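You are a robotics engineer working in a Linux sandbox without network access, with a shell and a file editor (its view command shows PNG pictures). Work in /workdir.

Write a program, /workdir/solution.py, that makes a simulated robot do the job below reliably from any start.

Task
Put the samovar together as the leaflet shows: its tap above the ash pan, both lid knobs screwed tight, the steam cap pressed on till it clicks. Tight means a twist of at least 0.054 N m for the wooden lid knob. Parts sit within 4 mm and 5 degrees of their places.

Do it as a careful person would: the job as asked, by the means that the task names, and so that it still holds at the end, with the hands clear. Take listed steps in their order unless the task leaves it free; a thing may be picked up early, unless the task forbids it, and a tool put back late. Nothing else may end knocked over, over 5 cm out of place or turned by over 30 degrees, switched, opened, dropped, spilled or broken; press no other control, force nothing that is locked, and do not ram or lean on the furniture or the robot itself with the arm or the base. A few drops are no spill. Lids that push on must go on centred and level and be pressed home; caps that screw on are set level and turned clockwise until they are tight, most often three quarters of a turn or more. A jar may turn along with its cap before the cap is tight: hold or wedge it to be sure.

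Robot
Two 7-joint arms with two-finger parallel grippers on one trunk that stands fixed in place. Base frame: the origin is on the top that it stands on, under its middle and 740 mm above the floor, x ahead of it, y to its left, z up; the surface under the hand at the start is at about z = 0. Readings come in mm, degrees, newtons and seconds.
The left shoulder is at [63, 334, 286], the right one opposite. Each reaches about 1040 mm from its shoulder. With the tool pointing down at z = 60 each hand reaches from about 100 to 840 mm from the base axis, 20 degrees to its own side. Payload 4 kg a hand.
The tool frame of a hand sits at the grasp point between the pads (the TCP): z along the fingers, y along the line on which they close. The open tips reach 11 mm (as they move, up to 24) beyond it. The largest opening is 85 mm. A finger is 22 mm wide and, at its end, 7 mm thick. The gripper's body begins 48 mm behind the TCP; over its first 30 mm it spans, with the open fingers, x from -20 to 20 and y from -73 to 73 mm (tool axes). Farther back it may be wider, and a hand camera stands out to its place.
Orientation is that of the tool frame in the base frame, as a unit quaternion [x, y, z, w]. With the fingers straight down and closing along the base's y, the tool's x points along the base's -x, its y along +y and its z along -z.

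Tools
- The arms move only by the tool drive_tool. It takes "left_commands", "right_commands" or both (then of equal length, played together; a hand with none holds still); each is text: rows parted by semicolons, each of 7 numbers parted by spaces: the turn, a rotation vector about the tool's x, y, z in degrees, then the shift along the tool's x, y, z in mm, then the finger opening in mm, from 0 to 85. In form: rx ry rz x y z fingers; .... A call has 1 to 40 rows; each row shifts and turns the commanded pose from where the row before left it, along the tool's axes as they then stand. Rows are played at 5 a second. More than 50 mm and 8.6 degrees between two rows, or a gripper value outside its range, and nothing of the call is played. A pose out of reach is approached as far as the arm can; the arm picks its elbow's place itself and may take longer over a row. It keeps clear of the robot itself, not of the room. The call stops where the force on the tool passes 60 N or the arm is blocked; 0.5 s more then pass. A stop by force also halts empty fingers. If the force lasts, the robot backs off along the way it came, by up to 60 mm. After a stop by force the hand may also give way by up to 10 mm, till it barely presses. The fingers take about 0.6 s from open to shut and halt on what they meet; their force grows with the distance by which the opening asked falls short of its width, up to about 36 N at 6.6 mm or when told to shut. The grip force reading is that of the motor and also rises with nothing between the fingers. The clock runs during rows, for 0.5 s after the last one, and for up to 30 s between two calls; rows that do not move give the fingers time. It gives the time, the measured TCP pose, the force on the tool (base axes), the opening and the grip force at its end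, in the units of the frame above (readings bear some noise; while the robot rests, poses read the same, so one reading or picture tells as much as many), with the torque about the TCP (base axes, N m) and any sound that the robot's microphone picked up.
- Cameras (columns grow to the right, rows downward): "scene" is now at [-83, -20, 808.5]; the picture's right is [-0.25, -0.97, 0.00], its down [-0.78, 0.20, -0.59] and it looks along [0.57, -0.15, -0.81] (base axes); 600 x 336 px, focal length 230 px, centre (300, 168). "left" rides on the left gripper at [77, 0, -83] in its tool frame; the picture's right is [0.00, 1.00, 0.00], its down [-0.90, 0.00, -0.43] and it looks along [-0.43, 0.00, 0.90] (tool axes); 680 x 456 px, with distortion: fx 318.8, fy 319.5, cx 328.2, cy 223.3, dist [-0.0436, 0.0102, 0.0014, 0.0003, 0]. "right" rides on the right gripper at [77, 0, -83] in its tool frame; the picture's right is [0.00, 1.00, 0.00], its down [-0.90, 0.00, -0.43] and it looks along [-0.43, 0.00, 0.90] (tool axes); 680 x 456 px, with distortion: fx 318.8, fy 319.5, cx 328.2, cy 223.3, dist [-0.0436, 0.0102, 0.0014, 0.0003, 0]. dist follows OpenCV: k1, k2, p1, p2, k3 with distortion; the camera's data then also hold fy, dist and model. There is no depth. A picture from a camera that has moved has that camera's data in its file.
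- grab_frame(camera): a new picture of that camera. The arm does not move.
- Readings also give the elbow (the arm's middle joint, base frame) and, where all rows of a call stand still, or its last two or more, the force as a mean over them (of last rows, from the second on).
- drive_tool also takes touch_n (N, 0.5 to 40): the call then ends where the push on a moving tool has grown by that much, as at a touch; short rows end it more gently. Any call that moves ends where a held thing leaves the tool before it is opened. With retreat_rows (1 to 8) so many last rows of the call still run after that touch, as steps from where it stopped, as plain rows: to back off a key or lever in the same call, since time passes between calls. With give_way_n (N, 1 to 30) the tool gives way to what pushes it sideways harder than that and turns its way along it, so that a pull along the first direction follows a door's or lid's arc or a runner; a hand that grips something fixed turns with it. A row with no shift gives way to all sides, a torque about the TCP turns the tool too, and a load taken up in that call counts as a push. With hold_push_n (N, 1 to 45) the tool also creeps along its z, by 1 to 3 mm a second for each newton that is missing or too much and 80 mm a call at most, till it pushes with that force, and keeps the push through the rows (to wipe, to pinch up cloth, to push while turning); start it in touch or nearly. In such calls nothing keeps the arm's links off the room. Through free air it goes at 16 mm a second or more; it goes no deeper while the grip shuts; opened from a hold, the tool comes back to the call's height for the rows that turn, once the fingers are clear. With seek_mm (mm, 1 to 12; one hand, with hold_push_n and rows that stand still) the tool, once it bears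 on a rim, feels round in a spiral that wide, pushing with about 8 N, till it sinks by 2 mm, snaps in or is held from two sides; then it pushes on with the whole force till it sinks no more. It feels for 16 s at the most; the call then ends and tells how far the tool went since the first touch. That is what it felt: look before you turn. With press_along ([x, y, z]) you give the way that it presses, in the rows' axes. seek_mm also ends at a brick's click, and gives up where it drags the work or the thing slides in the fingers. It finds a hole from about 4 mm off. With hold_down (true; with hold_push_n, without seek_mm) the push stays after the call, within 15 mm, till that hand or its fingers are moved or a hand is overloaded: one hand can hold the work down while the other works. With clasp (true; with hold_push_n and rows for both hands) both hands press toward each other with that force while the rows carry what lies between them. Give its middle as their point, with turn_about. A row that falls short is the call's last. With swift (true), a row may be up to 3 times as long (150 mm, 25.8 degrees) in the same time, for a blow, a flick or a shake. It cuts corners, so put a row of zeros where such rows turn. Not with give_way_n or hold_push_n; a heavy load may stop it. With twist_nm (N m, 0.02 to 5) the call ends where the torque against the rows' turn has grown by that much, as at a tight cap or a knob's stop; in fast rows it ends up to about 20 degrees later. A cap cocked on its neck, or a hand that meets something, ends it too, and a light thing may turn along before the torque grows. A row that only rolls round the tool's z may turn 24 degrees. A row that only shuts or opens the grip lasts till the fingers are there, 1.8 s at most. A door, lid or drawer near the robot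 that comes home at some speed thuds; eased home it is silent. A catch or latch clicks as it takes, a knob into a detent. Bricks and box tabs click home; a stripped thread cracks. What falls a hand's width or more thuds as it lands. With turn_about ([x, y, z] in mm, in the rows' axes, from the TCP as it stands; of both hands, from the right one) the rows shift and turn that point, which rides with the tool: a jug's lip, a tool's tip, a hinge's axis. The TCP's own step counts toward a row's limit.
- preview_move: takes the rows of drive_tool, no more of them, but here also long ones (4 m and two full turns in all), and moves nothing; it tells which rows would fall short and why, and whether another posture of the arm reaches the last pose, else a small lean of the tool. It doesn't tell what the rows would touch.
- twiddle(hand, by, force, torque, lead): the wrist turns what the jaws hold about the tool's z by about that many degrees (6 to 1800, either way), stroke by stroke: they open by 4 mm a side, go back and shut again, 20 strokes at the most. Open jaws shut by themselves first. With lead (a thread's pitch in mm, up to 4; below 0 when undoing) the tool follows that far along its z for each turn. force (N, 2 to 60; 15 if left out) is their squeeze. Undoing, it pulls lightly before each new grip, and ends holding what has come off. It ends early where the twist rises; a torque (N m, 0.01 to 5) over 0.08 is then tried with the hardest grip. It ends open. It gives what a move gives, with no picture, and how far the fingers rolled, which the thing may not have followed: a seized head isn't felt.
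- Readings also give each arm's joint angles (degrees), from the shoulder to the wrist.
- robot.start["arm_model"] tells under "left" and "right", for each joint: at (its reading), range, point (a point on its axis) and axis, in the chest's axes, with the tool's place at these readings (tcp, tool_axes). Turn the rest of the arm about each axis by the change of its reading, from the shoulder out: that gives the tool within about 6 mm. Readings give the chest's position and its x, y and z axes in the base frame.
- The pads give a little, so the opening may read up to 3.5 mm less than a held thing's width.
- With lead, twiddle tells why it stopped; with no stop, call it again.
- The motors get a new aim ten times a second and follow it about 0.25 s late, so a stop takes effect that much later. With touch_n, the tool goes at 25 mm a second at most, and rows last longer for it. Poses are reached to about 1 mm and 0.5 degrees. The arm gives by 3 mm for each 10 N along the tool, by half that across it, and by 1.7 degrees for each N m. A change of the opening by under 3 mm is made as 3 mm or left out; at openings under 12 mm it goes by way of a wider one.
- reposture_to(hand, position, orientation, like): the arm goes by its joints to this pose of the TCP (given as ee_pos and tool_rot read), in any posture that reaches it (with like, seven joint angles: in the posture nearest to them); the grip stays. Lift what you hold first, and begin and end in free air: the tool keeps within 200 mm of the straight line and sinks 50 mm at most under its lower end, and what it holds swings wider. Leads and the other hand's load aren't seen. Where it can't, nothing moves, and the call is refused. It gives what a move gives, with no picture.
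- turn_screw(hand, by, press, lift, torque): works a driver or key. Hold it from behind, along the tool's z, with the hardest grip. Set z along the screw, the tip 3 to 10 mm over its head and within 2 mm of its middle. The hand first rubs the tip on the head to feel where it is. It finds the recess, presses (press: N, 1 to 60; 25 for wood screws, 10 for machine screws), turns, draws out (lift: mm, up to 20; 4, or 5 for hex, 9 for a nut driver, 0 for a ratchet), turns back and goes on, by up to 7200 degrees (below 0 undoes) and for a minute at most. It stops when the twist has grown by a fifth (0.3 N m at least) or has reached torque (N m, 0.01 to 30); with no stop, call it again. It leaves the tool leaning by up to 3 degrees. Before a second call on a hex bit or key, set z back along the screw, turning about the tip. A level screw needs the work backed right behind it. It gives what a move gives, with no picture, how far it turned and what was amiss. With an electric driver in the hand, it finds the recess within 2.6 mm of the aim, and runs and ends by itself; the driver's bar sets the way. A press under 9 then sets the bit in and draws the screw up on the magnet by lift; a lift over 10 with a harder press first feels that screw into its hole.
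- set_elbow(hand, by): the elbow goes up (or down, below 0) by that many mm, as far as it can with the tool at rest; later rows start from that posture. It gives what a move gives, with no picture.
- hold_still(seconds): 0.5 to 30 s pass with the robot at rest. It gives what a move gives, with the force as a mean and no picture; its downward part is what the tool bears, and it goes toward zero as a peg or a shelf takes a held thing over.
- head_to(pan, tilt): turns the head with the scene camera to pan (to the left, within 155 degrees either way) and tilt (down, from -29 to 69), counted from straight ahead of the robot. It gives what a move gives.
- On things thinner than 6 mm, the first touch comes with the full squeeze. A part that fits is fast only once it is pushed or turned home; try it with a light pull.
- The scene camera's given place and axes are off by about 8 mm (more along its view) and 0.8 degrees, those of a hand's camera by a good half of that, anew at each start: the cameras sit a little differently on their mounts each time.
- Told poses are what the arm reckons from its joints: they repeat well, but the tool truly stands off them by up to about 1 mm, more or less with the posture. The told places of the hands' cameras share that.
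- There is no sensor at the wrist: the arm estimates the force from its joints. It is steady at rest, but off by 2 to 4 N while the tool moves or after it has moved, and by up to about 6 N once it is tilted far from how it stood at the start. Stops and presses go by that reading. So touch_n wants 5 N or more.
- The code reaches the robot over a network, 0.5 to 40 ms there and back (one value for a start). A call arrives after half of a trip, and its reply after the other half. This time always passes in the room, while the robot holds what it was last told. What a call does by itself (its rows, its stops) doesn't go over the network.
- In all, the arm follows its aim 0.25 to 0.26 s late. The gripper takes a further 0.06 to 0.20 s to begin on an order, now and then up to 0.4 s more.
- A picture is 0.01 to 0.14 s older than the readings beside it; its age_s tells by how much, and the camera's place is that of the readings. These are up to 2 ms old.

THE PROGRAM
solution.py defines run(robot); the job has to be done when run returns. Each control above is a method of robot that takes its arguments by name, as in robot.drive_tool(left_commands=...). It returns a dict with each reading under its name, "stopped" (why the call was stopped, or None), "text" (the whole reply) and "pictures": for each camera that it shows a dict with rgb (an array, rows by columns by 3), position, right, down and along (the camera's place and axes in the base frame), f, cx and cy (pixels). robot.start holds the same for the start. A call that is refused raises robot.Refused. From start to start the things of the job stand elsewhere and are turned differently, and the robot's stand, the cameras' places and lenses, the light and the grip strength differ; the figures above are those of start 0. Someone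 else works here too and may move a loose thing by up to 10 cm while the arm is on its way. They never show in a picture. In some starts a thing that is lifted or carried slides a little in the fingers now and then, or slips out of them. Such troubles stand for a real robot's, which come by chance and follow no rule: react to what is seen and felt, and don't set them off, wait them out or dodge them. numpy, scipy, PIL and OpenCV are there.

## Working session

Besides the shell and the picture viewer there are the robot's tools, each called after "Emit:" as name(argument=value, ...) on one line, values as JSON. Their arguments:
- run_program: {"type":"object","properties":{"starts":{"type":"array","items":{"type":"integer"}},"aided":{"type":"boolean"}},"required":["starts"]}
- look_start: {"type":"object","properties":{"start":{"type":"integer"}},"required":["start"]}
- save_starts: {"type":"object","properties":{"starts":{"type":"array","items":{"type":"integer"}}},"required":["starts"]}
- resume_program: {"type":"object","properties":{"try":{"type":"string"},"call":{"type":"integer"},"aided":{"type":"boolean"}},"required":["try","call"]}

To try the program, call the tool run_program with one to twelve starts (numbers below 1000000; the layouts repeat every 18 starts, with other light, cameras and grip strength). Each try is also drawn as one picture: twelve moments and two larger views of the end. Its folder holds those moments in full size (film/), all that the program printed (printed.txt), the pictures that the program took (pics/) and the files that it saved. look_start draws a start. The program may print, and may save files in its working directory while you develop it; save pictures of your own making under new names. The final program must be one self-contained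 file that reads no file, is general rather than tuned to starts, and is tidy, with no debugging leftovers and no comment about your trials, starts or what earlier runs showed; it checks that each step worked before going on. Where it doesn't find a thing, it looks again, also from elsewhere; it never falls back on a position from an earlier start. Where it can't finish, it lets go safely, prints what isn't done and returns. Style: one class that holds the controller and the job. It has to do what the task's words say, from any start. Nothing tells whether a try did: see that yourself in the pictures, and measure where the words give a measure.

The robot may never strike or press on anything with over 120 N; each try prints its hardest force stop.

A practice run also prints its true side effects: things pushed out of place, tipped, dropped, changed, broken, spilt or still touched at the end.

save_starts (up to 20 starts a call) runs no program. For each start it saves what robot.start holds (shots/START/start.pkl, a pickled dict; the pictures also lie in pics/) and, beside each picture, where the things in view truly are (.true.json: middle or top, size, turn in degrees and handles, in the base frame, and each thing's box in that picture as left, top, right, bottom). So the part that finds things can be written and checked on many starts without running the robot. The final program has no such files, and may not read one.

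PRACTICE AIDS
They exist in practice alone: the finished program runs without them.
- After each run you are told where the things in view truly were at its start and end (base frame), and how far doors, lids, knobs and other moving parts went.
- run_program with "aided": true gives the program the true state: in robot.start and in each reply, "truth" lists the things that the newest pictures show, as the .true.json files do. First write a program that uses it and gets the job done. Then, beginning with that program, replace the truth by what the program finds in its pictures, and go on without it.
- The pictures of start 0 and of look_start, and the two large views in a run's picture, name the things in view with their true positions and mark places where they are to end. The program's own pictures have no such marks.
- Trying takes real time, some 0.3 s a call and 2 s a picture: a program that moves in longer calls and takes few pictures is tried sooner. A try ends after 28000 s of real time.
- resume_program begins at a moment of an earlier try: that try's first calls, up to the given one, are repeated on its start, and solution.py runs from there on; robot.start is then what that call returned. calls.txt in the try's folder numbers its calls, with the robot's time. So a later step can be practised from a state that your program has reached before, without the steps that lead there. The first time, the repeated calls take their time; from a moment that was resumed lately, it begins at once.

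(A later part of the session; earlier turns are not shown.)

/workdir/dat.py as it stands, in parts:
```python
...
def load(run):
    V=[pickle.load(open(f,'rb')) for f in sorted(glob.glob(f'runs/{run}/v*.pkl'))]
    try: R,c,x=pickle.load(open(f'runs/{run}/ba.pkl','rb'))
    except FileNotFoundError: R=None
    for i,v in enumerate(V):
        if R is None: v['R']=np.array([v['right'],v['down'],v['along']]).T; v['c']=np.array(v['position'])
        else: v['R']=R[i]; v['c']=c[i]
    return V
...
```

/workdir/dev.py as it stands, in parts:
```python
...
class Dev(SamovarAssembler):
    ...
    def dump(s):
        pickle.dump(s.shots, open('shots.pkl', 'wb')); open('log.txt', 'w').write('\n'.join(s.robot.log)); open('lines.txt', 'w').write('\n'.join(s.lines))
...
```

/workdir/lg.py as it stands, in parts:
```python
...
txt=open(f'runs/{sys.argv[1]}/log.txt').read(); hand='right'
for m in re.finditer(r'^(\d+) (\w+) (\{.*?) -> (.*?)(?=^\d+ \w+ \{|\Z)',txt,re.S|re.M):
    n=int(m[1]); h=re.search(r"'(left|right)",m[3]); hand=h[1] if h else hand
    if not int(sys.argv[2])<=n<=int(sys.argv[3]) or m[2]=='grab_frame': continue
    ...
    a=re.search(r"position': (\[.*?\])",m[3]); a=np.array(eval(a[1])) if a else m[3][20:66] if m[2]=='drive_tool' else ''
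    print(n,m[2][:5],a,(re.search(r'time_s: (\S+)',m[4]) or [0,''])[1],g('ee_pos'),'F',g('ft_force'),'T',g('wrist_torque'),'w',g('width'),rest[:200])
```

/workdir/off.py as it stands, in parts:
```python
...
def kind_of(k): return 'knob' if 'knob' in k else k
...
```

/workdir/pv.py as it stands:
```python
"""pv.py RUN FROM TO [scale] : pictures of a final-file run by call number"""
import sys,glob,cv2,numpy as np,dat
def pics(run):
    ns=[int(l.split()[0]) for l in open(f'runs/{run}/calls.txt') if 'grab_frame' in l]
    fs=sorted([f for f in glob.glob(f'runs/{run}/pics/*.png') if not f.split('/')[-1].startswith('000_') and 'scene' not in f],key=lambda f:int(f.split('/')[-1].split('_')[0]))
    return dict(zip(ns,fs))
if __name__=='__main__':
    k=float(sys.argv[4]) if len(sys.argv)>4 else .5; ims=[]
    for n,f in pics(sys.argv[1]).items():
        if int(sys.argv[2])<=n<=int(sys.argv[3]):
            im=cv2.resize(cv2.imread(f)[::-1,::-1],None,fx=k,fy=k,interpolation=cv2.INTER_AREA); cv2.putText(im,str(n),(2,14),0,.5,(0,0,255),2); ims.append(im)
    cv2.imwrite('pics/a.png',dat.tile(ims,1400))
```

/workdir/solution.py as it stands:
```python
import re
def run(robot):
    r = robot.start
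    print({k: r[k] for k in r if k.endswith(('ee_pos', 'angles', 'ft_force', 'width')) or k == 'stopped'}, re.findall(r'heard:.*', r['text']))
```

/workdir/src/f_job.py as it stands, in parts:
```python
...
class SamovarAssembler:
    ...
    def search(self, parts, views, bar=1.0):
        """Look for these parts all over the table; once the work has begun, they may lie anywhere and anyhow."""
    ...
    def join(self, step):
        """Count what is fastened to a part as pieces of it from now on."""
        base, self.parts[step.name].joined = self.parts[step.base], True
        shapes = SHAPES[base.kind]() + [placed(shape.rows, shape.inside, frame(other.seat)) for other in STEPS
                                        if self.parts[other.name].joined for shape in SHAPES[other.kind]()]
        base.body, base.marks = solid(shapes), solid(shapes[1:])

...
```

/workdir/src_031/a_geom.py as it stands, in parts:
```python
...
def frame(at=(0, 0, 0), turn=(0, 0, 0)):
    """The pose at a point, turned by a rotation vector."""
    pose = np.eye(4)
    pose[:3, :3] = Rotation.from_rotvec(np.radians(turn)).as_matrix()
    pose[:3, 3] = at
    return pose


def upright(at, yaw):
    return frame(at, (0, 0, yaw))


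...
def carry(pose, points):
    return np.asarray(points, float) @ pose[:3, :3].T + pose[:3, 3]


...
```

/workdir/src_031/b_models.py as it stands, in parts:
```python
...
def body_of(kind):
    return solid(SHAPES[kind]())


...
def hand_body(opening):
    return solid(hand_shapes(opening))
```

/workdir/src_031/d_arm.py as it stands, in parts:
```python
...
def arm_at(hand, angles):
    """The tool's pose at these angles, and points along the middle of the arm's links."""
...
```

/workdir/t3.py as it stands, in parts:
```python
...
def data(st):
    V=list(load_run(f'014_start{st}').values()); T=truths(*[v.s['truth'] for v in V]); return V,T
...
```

Emit:
resume_program(try="031_start306", call=292, aided=true)

```text
start 306: the program ran to its end; ended at 456 s after 0 calls; force stops 0; side effects: none; picture: runs/036_start306/film.png
truly, at the start (base frame, mm): samovar foot middle [506.0, -165.0, 42.0], turned 58.0 degrees; fire grate middle [609.0, -456.0, 22.0], turned 89.0 degrees; samovar boiler middle [449.0, -428.0, 71.0], turned 89.0 degrees; flue pipe middle [388.0, -564.0, 83.0], turned 89.0 degrees; boiler lid middle [445.0, 39.0, 19.0], turned 90.0 degrees; teapot crown middle [575.0, 13.0, 29.0], turned 90.0 degrees; porcelain teapot middle [521.0, 193.0, 41.0], turned 180.0 degrees; tea strainer middle [646.0, 172.0, 29.0], turned 90.0 degrees; teapot lid middle [400.0, 194.0, 23.0], turned 90.0 degrees; ash pan middle [610.0, -351.0, 21.0], turned 89.0 degrees; tap plug middle [485.0, -569.0, 35.0], turned 89.0 degrees; wooden lid knob middle [650.0, -13.0, 21.0], turned 90.0 degrees; wooden lid knob middle [650.0, 42.0, 21.0], turned 90.0 degrees; steam cap middle [651.0, 97.0, 17.0], turned 90.0 degrees; boiler board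 middle [501.0, -454.0, 11.0], turned 89.0 degrees; teapot board middle [526.0, 113.0, 4.0], turned 90.0 degrees
truly, at the end (base frame, mm): samovar foot middle [506.0, -165.0, 42.0], turned 58.0 degrees; samovar boiler middle [528.0, -179.0, 135.0], turned 59.0 degrees; flue pipe middle [504.0, -166.0, 167.0], turned 145.0 degrees; boiler lid middle [504.0, -165.0, 201.0], turned 59.0 degrees; teapot crown middle [575.0, 13.0, 29.0], turned 90.0 degrees; porcelain teapot middle [521.0, 193.0, 41.0], turned 180.0 degrees; tea strainer middle [646.0, 172.0, 29.0], turned 90.0 degrees; teapot lid middle [400.0, 194.0, 23.0], turned 90.0 degrees; wooden lid knob middle [634.0, 13.0, 21.0], turned 104.0 degrees; wooden lid knob middle [650.0, 42.0, 21.0], turned 90.0 degrees; teapot board middle [526.0, 113.0, 4.0], turned 90.0 degrees; samovar leaflet middle [206.0, 71.0, 133.0], turned 93.0 degrees
{'stopped': None, 'left_ee_pos': [300.0, 539.9, 380.0], 'left_ft_force': [-0.9, 0.7, 0.8], 'left_width': 0.0, 'left_joint angles': [-35.9, 0.6, 5.4, 92.4, 0.1, 87.1, 41.4], 'right_ee_pos': [634.2, 14.0, 78.5], 'right_ft_force': [-0.8, -0.3, -1.2], 'right_width': 85.2, 'right_joint angles': [30.5, 61.9, -0.9, 45.9, 0.9, 72.3, -2.0]} []
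```

Emit:
resume_program(try="031_start306", call=293, aided=true)

```text
start 306: the program ran to its end; ended at 457 s after 0 calls; force stops 0; side effects: none; picture: runs/037_start306/film.png
truly, at the start (base frame, mm): samovar foot middle [506.0, -165.0, 42.0], turned 58.0 degrees; fire grate middle [609.0, -456.0, 22.0], turned 89.0 degrees; samovar boiler middle [449.0, -428.0, 71.0], turned 89.0 degrees; flue pipe middle [388.0, -564.0, 83.0], turned 89.0 degrees; boiler lid middle [445.0, 39.0, 19.0], turned 90.0 degrees; teapot crown middle [575.0, 13.0, 29.0], turned 90.0 degrees; porcelain teapot middle [521.0, 193.0, 41.0], turned 180.0 degrees; tea strainer middle [646.0, 172.0, 29.0], turned 90.0 degrees; teapot lid middle [400.0, 194.0, 23.0], turned 90.0 degrees; ash pan middle [610.0, -351.0, 21.0], turned 89.0 degrees; tap plug middle [485.0, -569.0, 35.0], turned 89.0 degrees; wooden lid knob middle [650.0, -13.0, 21.0], turned 90.0 degrees; wooden lid knob middle [650.0, 42.0, 21.0], turned 90.0 degrees; steam cap middle [651.0, 97.0, 17.0], turned 90.0 degrees; boiler board middle [501.0, -454.0, 11.0], turned 89.0 degrees; teapot board middle [526.0, 113.0, 4.0], turned 90.0 degrees
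truly, at the end (base frame, mm): samovar foot middle [506.0, -165.0, 42.0], turned 58.0 degrees; samovar boiler middle [528.0, -179.0, 135.0], turned 59.0 degrees; flue pipe middle [504.0, -166.0, 167.0], turned 145.0 degrees; boiler lid middle [504.0, -165.0, 201.0], turned 59.0 degrees; teapot crown middle [575.0, 13.0, 29.0], turned 90.0 degrees; porcelain teapot middle [521.0, 193.0, 41.0], turned 180.0 degrees; tea strainer middle [646.0, 172.0, 29.0], turned 90.0 degrees; teapot lid middle [400.0, 194.0, 23.0], turned 90.0 degrees; ash pan middle [522.0, -175.0, 33.0], turned 58.0 degrees; wooden lid knob middle [634.0, 13.0, 21.0], turned 104.0 degrees; wooden lid knob middle [650.0, 42.0, 21.0], turned 90.0 degrees; teapot board middle [526.0, 113.0, 4.0], turned 90.0 degrees; samovar leaflet middle [206.0, 71.0, 133.0], turned 93.0 degrees
{'stopped': None, 'left_ee_pos': [300.0, 539.9, 380.0], 'left_ft_force': [-0.8, 0.8, 0.7], 'left_width': 0.0, 'left_joint angles': [-35.9, 0.6, 5.4, 92.4, 0.1, 87.1, 41.4], 'right_ee_pos': [634.2, 13.9, 78.5], 'right_ft_force': [-0.8, -0.5, -1.4], 'right_width': 34.8, 'right_joint angles': [30.5, 61.9, -0.9, 46.0, 0.9, 72.3, -2.0]} []
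```

```bash
cd /workdir; python pv.py 031_start306 289 294 1; ls runs/037_start306/film runs/036_start306/film
```

```text
runs/036_start306/film:
00_445s.png
01_445s.png
02_445s.png
03_445s.png
04_445s.png
05_445s.png
06_456s.png
07_456s.png
08_456s.png
09_456s.png
10_456s.png
11_456s.png

runs/037_start306/film:
00_445s.png
01_445s.png
02_445s.png
03_445s.png
04_445s.png
05_445s.png
06_457s.png
07_457s.png
08_457s.png
09_457s.png
10_457s.png
11_457s.png
```

View /workdir/pics/a.png

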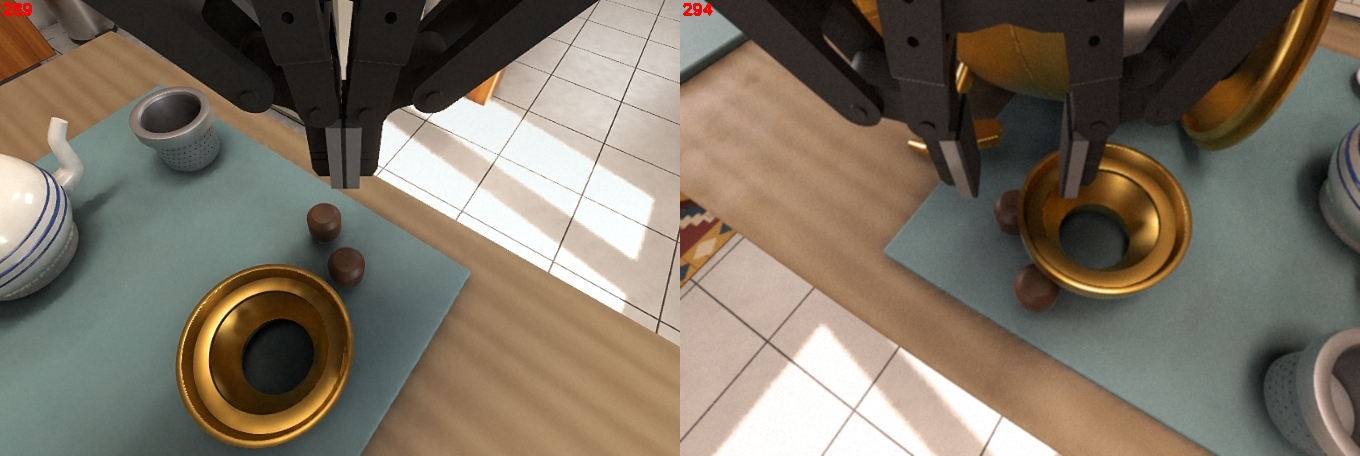

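```bash
cd /workdir; cat > tmp1.py <<'E'
from off import *
F=upright((505,-165,0),58.5); P={'foot':F}
for st in STEPS[:7]: P[st.name]=P[st.base]@frame(st.seat)
sam=cKDTree(np.vstack([carry(T,body_of(kind_of(k)).skin) for k,T in P.items()]))
oth=cKDTree(np.vstack([carry(upright((575,13,8),0),body_of('crown').skin),carry(upright((634,13,8),0),body_of('knob').skin)]))
a=[-35.1,0.6,6.4,92.6,0,87,41.6]; b=[30.5,61.9,-0.9,45.9,0.9,72.3,-2.0]
for k in np.linspace(0,1,21):
    T,l=arm_at('right',np.array(a)*(1-k)+k*np.array(b)); H=carry(T,hand_body(85).skin)
    d,i=sam.query(H); print('%.2f'%k,T[:3,3].round(),'sam %.0f'%d.min(),sam.data[i[d.argmin()]].round(),'other %.0f'%oth.query(H)[0].min(),'links %.0f'%(sam.query(l[4:])[0].min()-65))
E
python tmp1.py | sed -n 8,21p
```

```text
0.35 [ 510. -457.  321.] sam 206 [ 469. -251.  181.] other 468 links 317
0.40 [ 537. -433.  308.] sam 184 [ 469. -251.  181.] other 437 links 292
0.45 [ 562. -405.  294.] sam 158 [ 519. -224.  200.] other 406 links 267
0.50 [ 585. -375.  279.] sam 131 [ 527. -221.  200.] other 372 links 241
0.55 [ 605. -343.  263.] sam 105 [ 538. -216.  200.] other 337 links 215
0.60 [ 622. -308.  246.] sam 81 [ 550. -206.  200.] other 301 links 190
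0.65 [ 636. -271.  228.] sam 62 [ 558. -194.  200.] other 263 links 167
0.70 [ 647. -232.  209.] sam 55 [ 565. -173.  200.] other 225 links 145
0.75 [ 654. -193.  189.] sam 55 [ 565. -159.  200.] other 186 links 127
0.80 [ 658. -152.  168.] sam 54 [ 568. -103.  178.] other 147 links 114
0.85 [ 658. -111.  147.] sam 53 [ 561. -143.  200.] other 107 links 108
0.90 [654. -69. 125.] sam 44 [563. -91. 181.] other 72 links 100
0.95 [647. -28. 102.] sam 47 [566. -93. 178.] other 43 links 91
1.00 [636.  13.  78.] sam 68 [562. -90. 174.] other 22 links 91
```

View /workdir/runs/037_start306/film/11_457s.png

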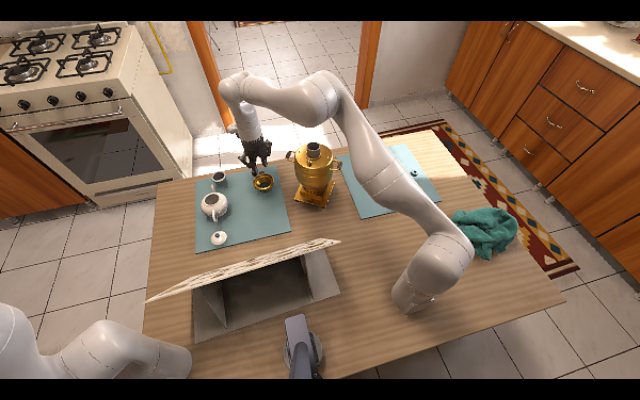

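Emit:
resume_program(try="031_start306", call=301)

```text
start 306: the program ran to its end; ended at 471 s after 0 calls; force stops 0; side effects: none; picture: runs/038_start306/film.png
truly, at the start (base frame, mm): samovar foot middle [506.0, -165.0, 42.0], turned 58.0 degrees; fire grate middle [609.0, -456.0, 22.0], turned 89.0 degrees; samovar boiler middle [449.0, -428.0, 71.0], turned 89.0 degrees; flue pipe middle [388.0, -564.0, 83.0], turned 89.0 degrees; boiler lid middle [445.0, 39.0, 19.0], turned 90.0 degrees; teapot crown middle [575.0, 13.0, 29.0], turned 90.0 degrees; porcelain teapot middle [521.0, 193.0, 41.0], turned 180.0 degrees; tea strainer middle [646.0, 172.0, 29.0], turned 90.0 degrees; teapot lid middle [400.0, 194.0, 23.0], turned 90.0 degrees; ash pan middle [610.0, -351.0, 21.0], turned 89.0 degrees; tap plug middle [485.0, -569.0, 35.0], turned 89.0 degrees; wooden lid knob middle [650.0, -13.0, 21.0], turned 90.0 degrees; wooden lid knob middle [650.0, 42.0, 21.0], turned 90.0 degrees; steam cap middle [651.0, 97.0, 17.0], turned 90.0 degrees; boiler board middle [501.0, -454.0, 11.0], turned 89.0 degrees; teapot board middle [526.0, 113.0, 4.0], turned 90.0 degrees
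truly, at the end (base frame, mm): samovar foot middle [506.0, -165.0, 42.0], turned 58.0 degrees; samovar boiler middle [528.0, -179.0, 135.0], turned 59.0 degrees; flue pipe middle [504.0, -166.0, 167.0], turned 145.0 degrees; boiler lid middle [504.0, -165.0, 201.0], turned 59.0 degrees; teapot crown middle [575.0, 13.0, 29.0], turned 90.0 degrees; porcelain teapot middle [521.0, 193.0, 41.0], turned 180.0 degrees; tea strainer middle [646.0, 172.0, 29.0], turned 90.0 degrees; teapot lid middle [400.0, 194.0, 23.0], turned 90.0 degrees; tap plug middle [586.0, -215.0, 128.0], turned 58.0 degrees; wooden lid knob middle [634.0, 13.0, 21.0], turned 104.0 degrees; wooden lid knob middle [650.0, 42.0, 21.0], turned 90.0 degrees; teapot board middle [526.0, 113.0, 4.0], turned 90.0 degrees; teal t-shirt middle [184.0, -661.0, 31.0], its own corners (two of the hem, then the upper outer ends) [[150.0, -633.0, 2.0], [208.0, -644.0, 1.0], [270.0, -629.0, 1.0], [136.0, -698.0, 1.0]], the middle of its top edge [241.0, -676.0, 22.0], 20% lying open; boiler board middle [501.0, -454.0, 11.0], turned 89.0 degrees
{'stopped': None, 'left_ee_pos': [598.6, 33.1, 335.0], 'left_ft_force': [0.6, 0.0, 0.0], 'left_width': 85.2, 'left_joint angles': [28.4, 47.7, -1.4, 28.5, 1.1, 104.1, 134.6], 'right_ee_pos': [300.1, -539.6, 380.2], 'right_ft_force': [0.1, 1.1, -0.8], 'right_width': 34.8, 'right_joint angles': [-36.1, 0.6, 5.4, 92.5, -0.1, 87.1, 41.5]} []
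```

```bash
cd /workdir; ls runs/038_start306/pics runs/037_start306/pics | head -30; cat runs/038_start306/calls.txt | tail -12 | tr '\n' ';'; python - <<'E'
from pv import pics
import json
P=pics('031_start306')
for n in (285,289,294,301): print(n,P[n],json.load(open(P[n][:-4]+'.json'))['position'])
E
```

```text
runs/038_start306/pics:
342_left.json
342_left.png
290 451.0 s reposture_to;291 451.7 s drive_tool;292 455.8 s reposture_to;293 456.9 s drive_tool;294 456.9 s grab_frame;295 458.5 s drive_tool;296 459.4 s drive_tool;297 463.3 s reposture_to;298 464.0 s drive_tool;299 469.5 s reposture_to;300 470.8 s drive_tool;301 470.8 s grab_frame;285 runs/031_start306/pics/322_left.png [640.6, 109.0, 171.8]
289 runs/031_start306/pics/326_left.png [579.1, -27.6, 186.8]
294 runs/031_start306/pics/332_right.png [700.8, 52.6, 162.2]
301 runs/031_start306/pics/339_left.png [525.9, 11.5, 417.8]ls: cannot access 'runs/037_start306/pics': No such file or directory
```

```bash
cd /workdir; paste <(head -301 runs/031_start306/calls.txt) <(cat runs/038_start306/calls.txt) | awk '{d=$2-$6; if ((d-l)>0.05||(l-d)>0.05) print $1,$2,$6,$4; l=d}'; ls runs/031_start306/pics | sed -n '/32[0-9]_/p;/33[0-9]_/p' | grep png | tr '\n' ' '; grep -h -A14 "reposture_to {" runs/030_start240/log.txt | head -40 | cut -c1-330 | grep -v '^left_\|^chest'
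```

```text
292 456.1 455.8 reposture_to
295 458.7 458.5 drive_tool
296 459.7 459.4 drive_tool
322_left.png 326_left.png 332_right.png 339_left.png 1 reposture_to {'hand': 'right', 'position': [300.0, -540.0, 380.0], 'like': [-41.18592516570948, 0.6764750760319203, 1.7053025658242404e-13, 92.43598868076333, 0.0, 86.88753624320475, 41.18592516570962], 'orientation': [1.0, -6.123233995736766e-17, -6.123233995736766e-17, - -> time_s: 8.0
right_ee_pos: [299.8, -540.1, 379.7]
right_tool_rot: [1.0, 0.0, 0.0, 0.001]
right_ft_force: [-0.9, 0.2, -0.4]
right_wrist_torque: [-0.12, -0.13, 0.07]
right_width: 85.0
right_grip_force: 0.1
--
3 reposture_to {'hand': 'left', 'position': [499.99999999999994, 119.99999999999997, 335.0], 'like': [25.513870427534243, 24.43867587910222, 0.0, 70.01210004508141, 0.0, 85.54922407581643, 135.0], 'orientation': [-0.1692302086222029, 0.985576550294134, 1.434348276271994e-16, -> time_s: 10.0
right_ee_pos: [300.0, -539.8, 379.8]
right_tool_rot: [1.0, 0.0, 0.0, 0.001]
right_ft_force: [-0.9, 0.2, -0.5]
right_wrist_torque: [-0.12, -0.13, 0.07]
right_width: 85.0
right_grip_force: 0.0
--
13 reposture_to {'hand': 'left', 'position': [300.0, 540.0, 380.0], 'like': [-41.18592516570948, 0.6764750760319203, 1.7053025658242404e-13, 92.43598868076333, 0.0, 86.88753624320475, 41.18592516570965], 'orientation': [1.0, -6.123233995736766e-17, -6.123233995736766e-17, -3. -> time_s: 27.9
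```

```bash
cd /workdir; cat > tmp1.py <<'E'
from off import *
R=[]
for f in sorted(glob.glob('runs/02[789]*/log.txt')+glob.glob('runs/030*/log.txt')):
    txt=open(f).read(); prev=None
    for m in re.finditer(r'^(\d+) (\w+) (\{.*?) -> (.*?)(?=^\d+ \w+ \{|\Z)',txt,re.S|re.M):
        if m[2]=='grab_frame': prev and prev.update(grab=True); continue
        try: cur=dict(t=float(re.search(r'time_s: (\S+)',m[4])[1]),**{h:np.array(eval(re.search(h+r'_joint angles: (.*)',m[4])[1])) for h in HANDS})
        except Exception: prev=None; continue
        if m[2]=='reposture_to' and prev:
            h=re.search(r"'(left|right)",m[3])[1]; lk=re.search(r"like': (\[.*?\])",m[3]); 
            if lk:
                like=np.array(eval(lk[1].replace('np.float64',''))); a,b=prev[h],cur[h]
                pts=np.array([arm_at(h,q)[0][:3,3] for q in np.linspace(a,b,12)]); L=np.linalg.norm(np.diff(pts,axis=0),axis=1).sum()
                extra=' '.join(l for l in m[4].split('\n') if l and not re.match(r'(left_|right_|time_s|chest|head|(left|right) joints allow)',l))
                R.append((cur['t']-prev['t'],np.abs(b-a),np.abs(b-like).max(),L,prev.get('grab',False),f[5:17],m[1],extra))
        prev=cur
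pickle.dump(R,open('/tmp/R.pkl','wb'))
print(len(R),'end deviation',np.percentile([r[2] for r in R],[50,90,99,99.9,100]))
for r in sorted(R,key=lambda r:-r[2])[:6]: print(r[5:7],'dev %.1f'%r[2],r[1],r[7][:80])
import collections; print(collections.Counter(re.sub(r'[\d.]+','#',r[7])[:100] for r in R).most_common(6))
import matplotlib
E
python tmp1.py 2>&1 | tail -12
```

```text
3657 end deviation [ 1.    3.04 19.7  30.77 45.66]
('027_start141', '223') dev 45.7 [19.5 10.7  2.  26.4 20.6 10.7 23.2] stopped (right hand): the held thing left the tool; the commanded pose is now th
('030_start234', '670') dev 32.5 [36.3  1.3 32.2 20.5 11.  33.7 68.1] 
('030_start239', '54') dev 31.6 [89.6  9.9  7.4 16.2  4.3  7.1 86.9] 
('029_start212', '365') dev 30.9 [89.4  9.8  7.1 16.4  4.   7.3 87. ] 
('029_start221', '54') dev 30.7 [89.7  9.6  6.5 16.2  3.7  7.1 87.4] 
('028_start203', '245') dev 30.0 [37.4  1.9 36.4 26.1  5.8 29.  58.3] 
[('', 3640), ('stopped (right hand): the held thing left the tool; the commanded pose is now the measured one', 14), ('heard: thud stopped (right hand): the held thing left the tool; the commanded pose is now the measur', 2), ('heard: thud stopped (left hand): the held thing left the tool; the commanded pose is now the measure', 1)]
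Traceback (most recent call last):
  File "/workdir/tmp1.py", line 21, in <module>
    import matplotlib
ModuleNotFoundError: No module named 'matplotlib'
```

```bash
cd /workdir; cat > tmp1.py <<'E'
from off import *
R=[r for r in pickle.load(open('/tmp/R.pkl','rb')) if not r[4] and not r[7]]
T=np.array([r[0] for r in R]); D=np.array([r[1] for r in R]); L=np.array([r[3] for r in R])
M=D.max(1)
for lo,hi in ((0,10),(10,20),(20,30),(30,40),(40,50),(50,60),(60,70),(70,80),(80,100),(100,130),(130,200)):
    k=(M>=lo)&(M<hi)
    if k.any(): print(lo,k.sum(),np.percentile(T[k]-M[k]/22,[0,10,50,90,100]))
k=(M>60)&(M<72)
for i in np.flatnonzero(k)[np.argsort(T[k])][::max(1,k.sum()//14)]: print('%.1f'%T[i],D[i].round(),round(L[i]),R[i][5:7])
E
python tmp1.py; grep -A12 "^54 reposture" runs/029_start221/log.txt | grep -o "like.*\], 'ori\|.*_joint angles.*" | cut -c1-200
```

```text
0 263 [0.65 0.7  0.79 0.94 1.45]
10 507 [0.6  0.7  0.81 1.05 2.15]
20 417 [0.6  0.71 0.85 1.08 5.89]
30 581 [0.6  0.73 0.88 1.08 1.72]
40 323 [0.55 0.79 0.95 1.15 2.02]
50 194 [0.63 0.88 1.01 1.24 2.  ]
60 102 [0.65 0.84 1.02 1.25 2.32]
70 59 [0.61 0.86 1.1  1.3  2.3 ]
80 67 [0.55 0.93 1.12 1.37 5.1 ]
100 59 [0.8  1.08 1.19 1.21 1.85]
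130 1 [1.38 1.38 1.38 1.38 1.38]
3.4 [61. 60.  8. 44.  0. 16. 51.] 780 ('028_start204', '244')
3.6 [62. 29.  8. 51.  6. 28.  6.] 494 ('030_start233', '708')
3.8 [43.  2. 32.  1. 17.  1. 62.] 76 ('030_start232', '627')
3.8 [37. 18. 12. 32. 31. 47. 62.] 218 ('029_start221', '109')
3.9 [42.  6. 40.  1.  2.  3. 64.] 52 ('030_start232', '623')
3.9 [18. 38.  5. 71. 32. 53. 41.] 157 ('030_start240', '316')
3.9 [33. 39. 47. 54. 15. 24. 63.] 222 ('028_start209', '84')
4.0 [47.  2. 30.  6. 25. 11. 63.] 39 ('029_start218', '186')
4.0 [35.  6. 36.  0.  2.  1. 66.] 46 ('030_start241', '347')
4.0 [13. 27. 39. 20. 27. 14. 66.] 162 ('030_start235', '70')
4.0 [17. 23.  1. 38.  0. 61. 18.] 432 ('028_start208', '691')
4.1 [42.  5. 40.  4.  3.  6. 66.] 34 ('030_start233', '331')
4.2 [13. 30.  1. 34.  0. 64. 14.] 492 ('029_start219', '510')
4.2 [67. 28. 17. 18.  1. 10. 40.] 635 ('027_start154', '381')
4.4 [52. 61.  8. 23. 60. 37. 69.] 846 ('030_start234', '412')
4.8 [15. 20. 38. 33. 43. 46. 71.] 56 ('030_start230', '340')
like': [-41.18592516570948, 0.6764750760319203, 1.7053025658242404e-13, 92.43598868076333, 0.0, 86.88753624320475, 41.18592516570962], 'ori
left_joint angles: [-30.1, 0.2, 11.4, 93.0, 0.0, 86.6, 41.4]
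```

```bash
cd /workdir; cat > t41.py <<'E'
"""how far the hand's path to the posture reached lies from the path to the posture asked"""
from off import *
R=[]
for f in sorted(glob.glob('runs/02[789]*/log.txt')+glob.glob('runs/030*/log.txt')):
    txt=open(f).read(); prev=None
    for m in re.finditer(r'^(\d+) (\w+) (\{.*?) -> (.*?)(?=^\d+ \w+ \{|\Z)',txt,re.S|re.M):
        if m[2]=='grab_frame': continue
        try: cur={h:np.array(eval(re.search(h+r'_joint angles: (.*)',m[4])[1])) for h in HANDS}
        except Exception: prev=None; continue
        lk=re.search(r"like': (\[.*?\])",m[3])
        if m[2]=='reposture_to' and prev and lk and 'stopped' not in m[4]:
            h=re.search(r"'(left|right)",m[3])[1]; like=np.array(eval(lk[1].replace('np.float64',''))); a,b=prev[h],cur[h]
            if np.abs(b-like).max()>1.5:
                A,B=(np.array([arm_at(h,q)[0][:3,3] for q in np.linspace(a,e,15)]) for e in (like,b))
                R.append((np.linalg.norm(A-B,axis=1).max(),f[5:17],m[1],a,like,b))
        prev=cur
print(len(R),np.percentile([r[0] for r in R],[50,90,99,100]))
for r in sorted(R,key=lambda r:-r[0])[:10]: print('%.0f'%r[0],*r[1:3],r[3].round(),r[4].round(),(r[5]-r[4]).round())
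E
python t41.py
```

```text
1093 [ 1.9   4.14  6.45 22.67]
23 028_start208 562 [ 52.  52.  -0.  54.   0.  73. -51.] [ 52.  56.   0.  58.  -0.  65. -52.] [-0. -1. -0. -2.  1.  2.  0.]
10 028_start208 3 [-136.  -61. -121.  100.  -18.   89.  -77.] [-41.   1.   0.  92.   0.  87.  41.] [-7.  0. -7. -0. -0. -0.  0.]
7 030_start234 670 [ 27.   1.   0. 114. -11.  53. -26.] [-41.   1.   0.  92.   0.  87.  41.] [32. -1. 32.  1.  0.  0.  0.]
7 027_start128 532 [ 50.  52.  -2.   2.   1. 117.  30.] [  9.  43.   0.  85. -24.  41.  68.] [-2.  0. -3. -0.  2. -0. -1.]
7 027_start130 152 [ 79. -10.  24. 110.   4.  79. 129.] [-41.   1.   0.  92.   0.  87.  41.] [29. -1. 29.  1. -0.  0.  1.]
7 028_start203 245 [ 26.   2.  -6. 119.   6.  58. 100.] [-41.   1.   0.  92.   0.  87.  41.] [29. -1. 30.  1.  0.  0.  1.]
7 030_start240 591 [ 53.  46.  35.  36. -25. 103. -59.] [-41.   1.   0.  92.   0.  87.  41.] [10. -0. 10.  0. -0.  0.  0.]
7 028_start210 522 [ -9.  37.   1.  70. -27.  93. -52.] [-24.  38. -35.  52. -11. 106. -75.] [ 1.  0.  3. -1. -1. -0.  1.]
7 027_start149 428 [ 57.  -9.  22. 109.   3.  79. 130.] [-41.   1.   0.  92.   0.  87.  41.] [29. -1. 30.  1. -0.  0.  1.]
7 030_start234 509 [ 44.  57.   4.  16.  -4. 106. -46.] [-41.   1.   0.  92.   0.  87.  41.] [ 7. -0.  8.  0. -0. -0.  1.]
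```

```bash
cd /workdir && ls && wc -l src/*.py && cat build.py
```

```text
ad.py
ag.py
ba.py
base_dev.py
build.py
cat.py
dat.py
dev.py
ed.py
el.py
fake.py
ff.sh
fin.py
final_031.py
kin0.py
l2.sh
leaf.py
lg.py
lint.py
ln.sh
models_dev.py
models_init.py
mont.py
mounts.pkl
mv.py
near.sh
nn.sh
off.py
ov.py
pics
pos.pkl
pv.py
refine.py
rests.py
runs
sc.py
shots
sl.py
solution.py
src
src_016
src_017
src_018
src_024
src_027
src_028
src_029
src_030
src_031
start0
t1.py
t10.py
t11.py
t12.py
t13.py
t14.py
t15.py
t16.py
t17.py
t18.py
t19.py
t2.py
t20.py
t21.py
t22.py
t23.py
t24.py
t25.py
t3.py
t30.py
t31.py
t32.py
t33.py
t34.py
t35.py
t36.py
t37.py
t38.py
t39.py
t4.py
t40.py
t41.py
t5.py
t6.py
t7.py
t8.py
t9.py
tmp1.py
tr.py
v1.py
v2.py
v3.py
x1.py
x2.py
x3.py
x4.py
x5.py
x6.py
x7.py
x8.py
x9.py
xa.py
xb.py
yw.py
   227 src/a_geom.py
   177 src/b_models.py
   202 src/c_vision.py
   165 src/c_wsearch.py
    99 src/d_arm.py
   119 src/e_steps.py
  1095 src/f_job.py
  2084 total
"""build.py [experiment.py [state.pkl]] : no arguments makes the final file"""
import sys,glob,base64
s=''.join(open(f).read() for f in sorted(glob.glob('src/*.py')))
if len(sys.argv)>1:
    s+=open('dev.py').read()+'\nSTATE = %r\n'%(base64.b64encode(open(sys.argv[2],'rb').read()).decode() if len(sys.argv)>2 else '')+open(sys.argv[1]).read()
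compile(s,'solution.py','exec'); open('solution.py','w').write(s); print(len(s.splitlines()),'lines')
```

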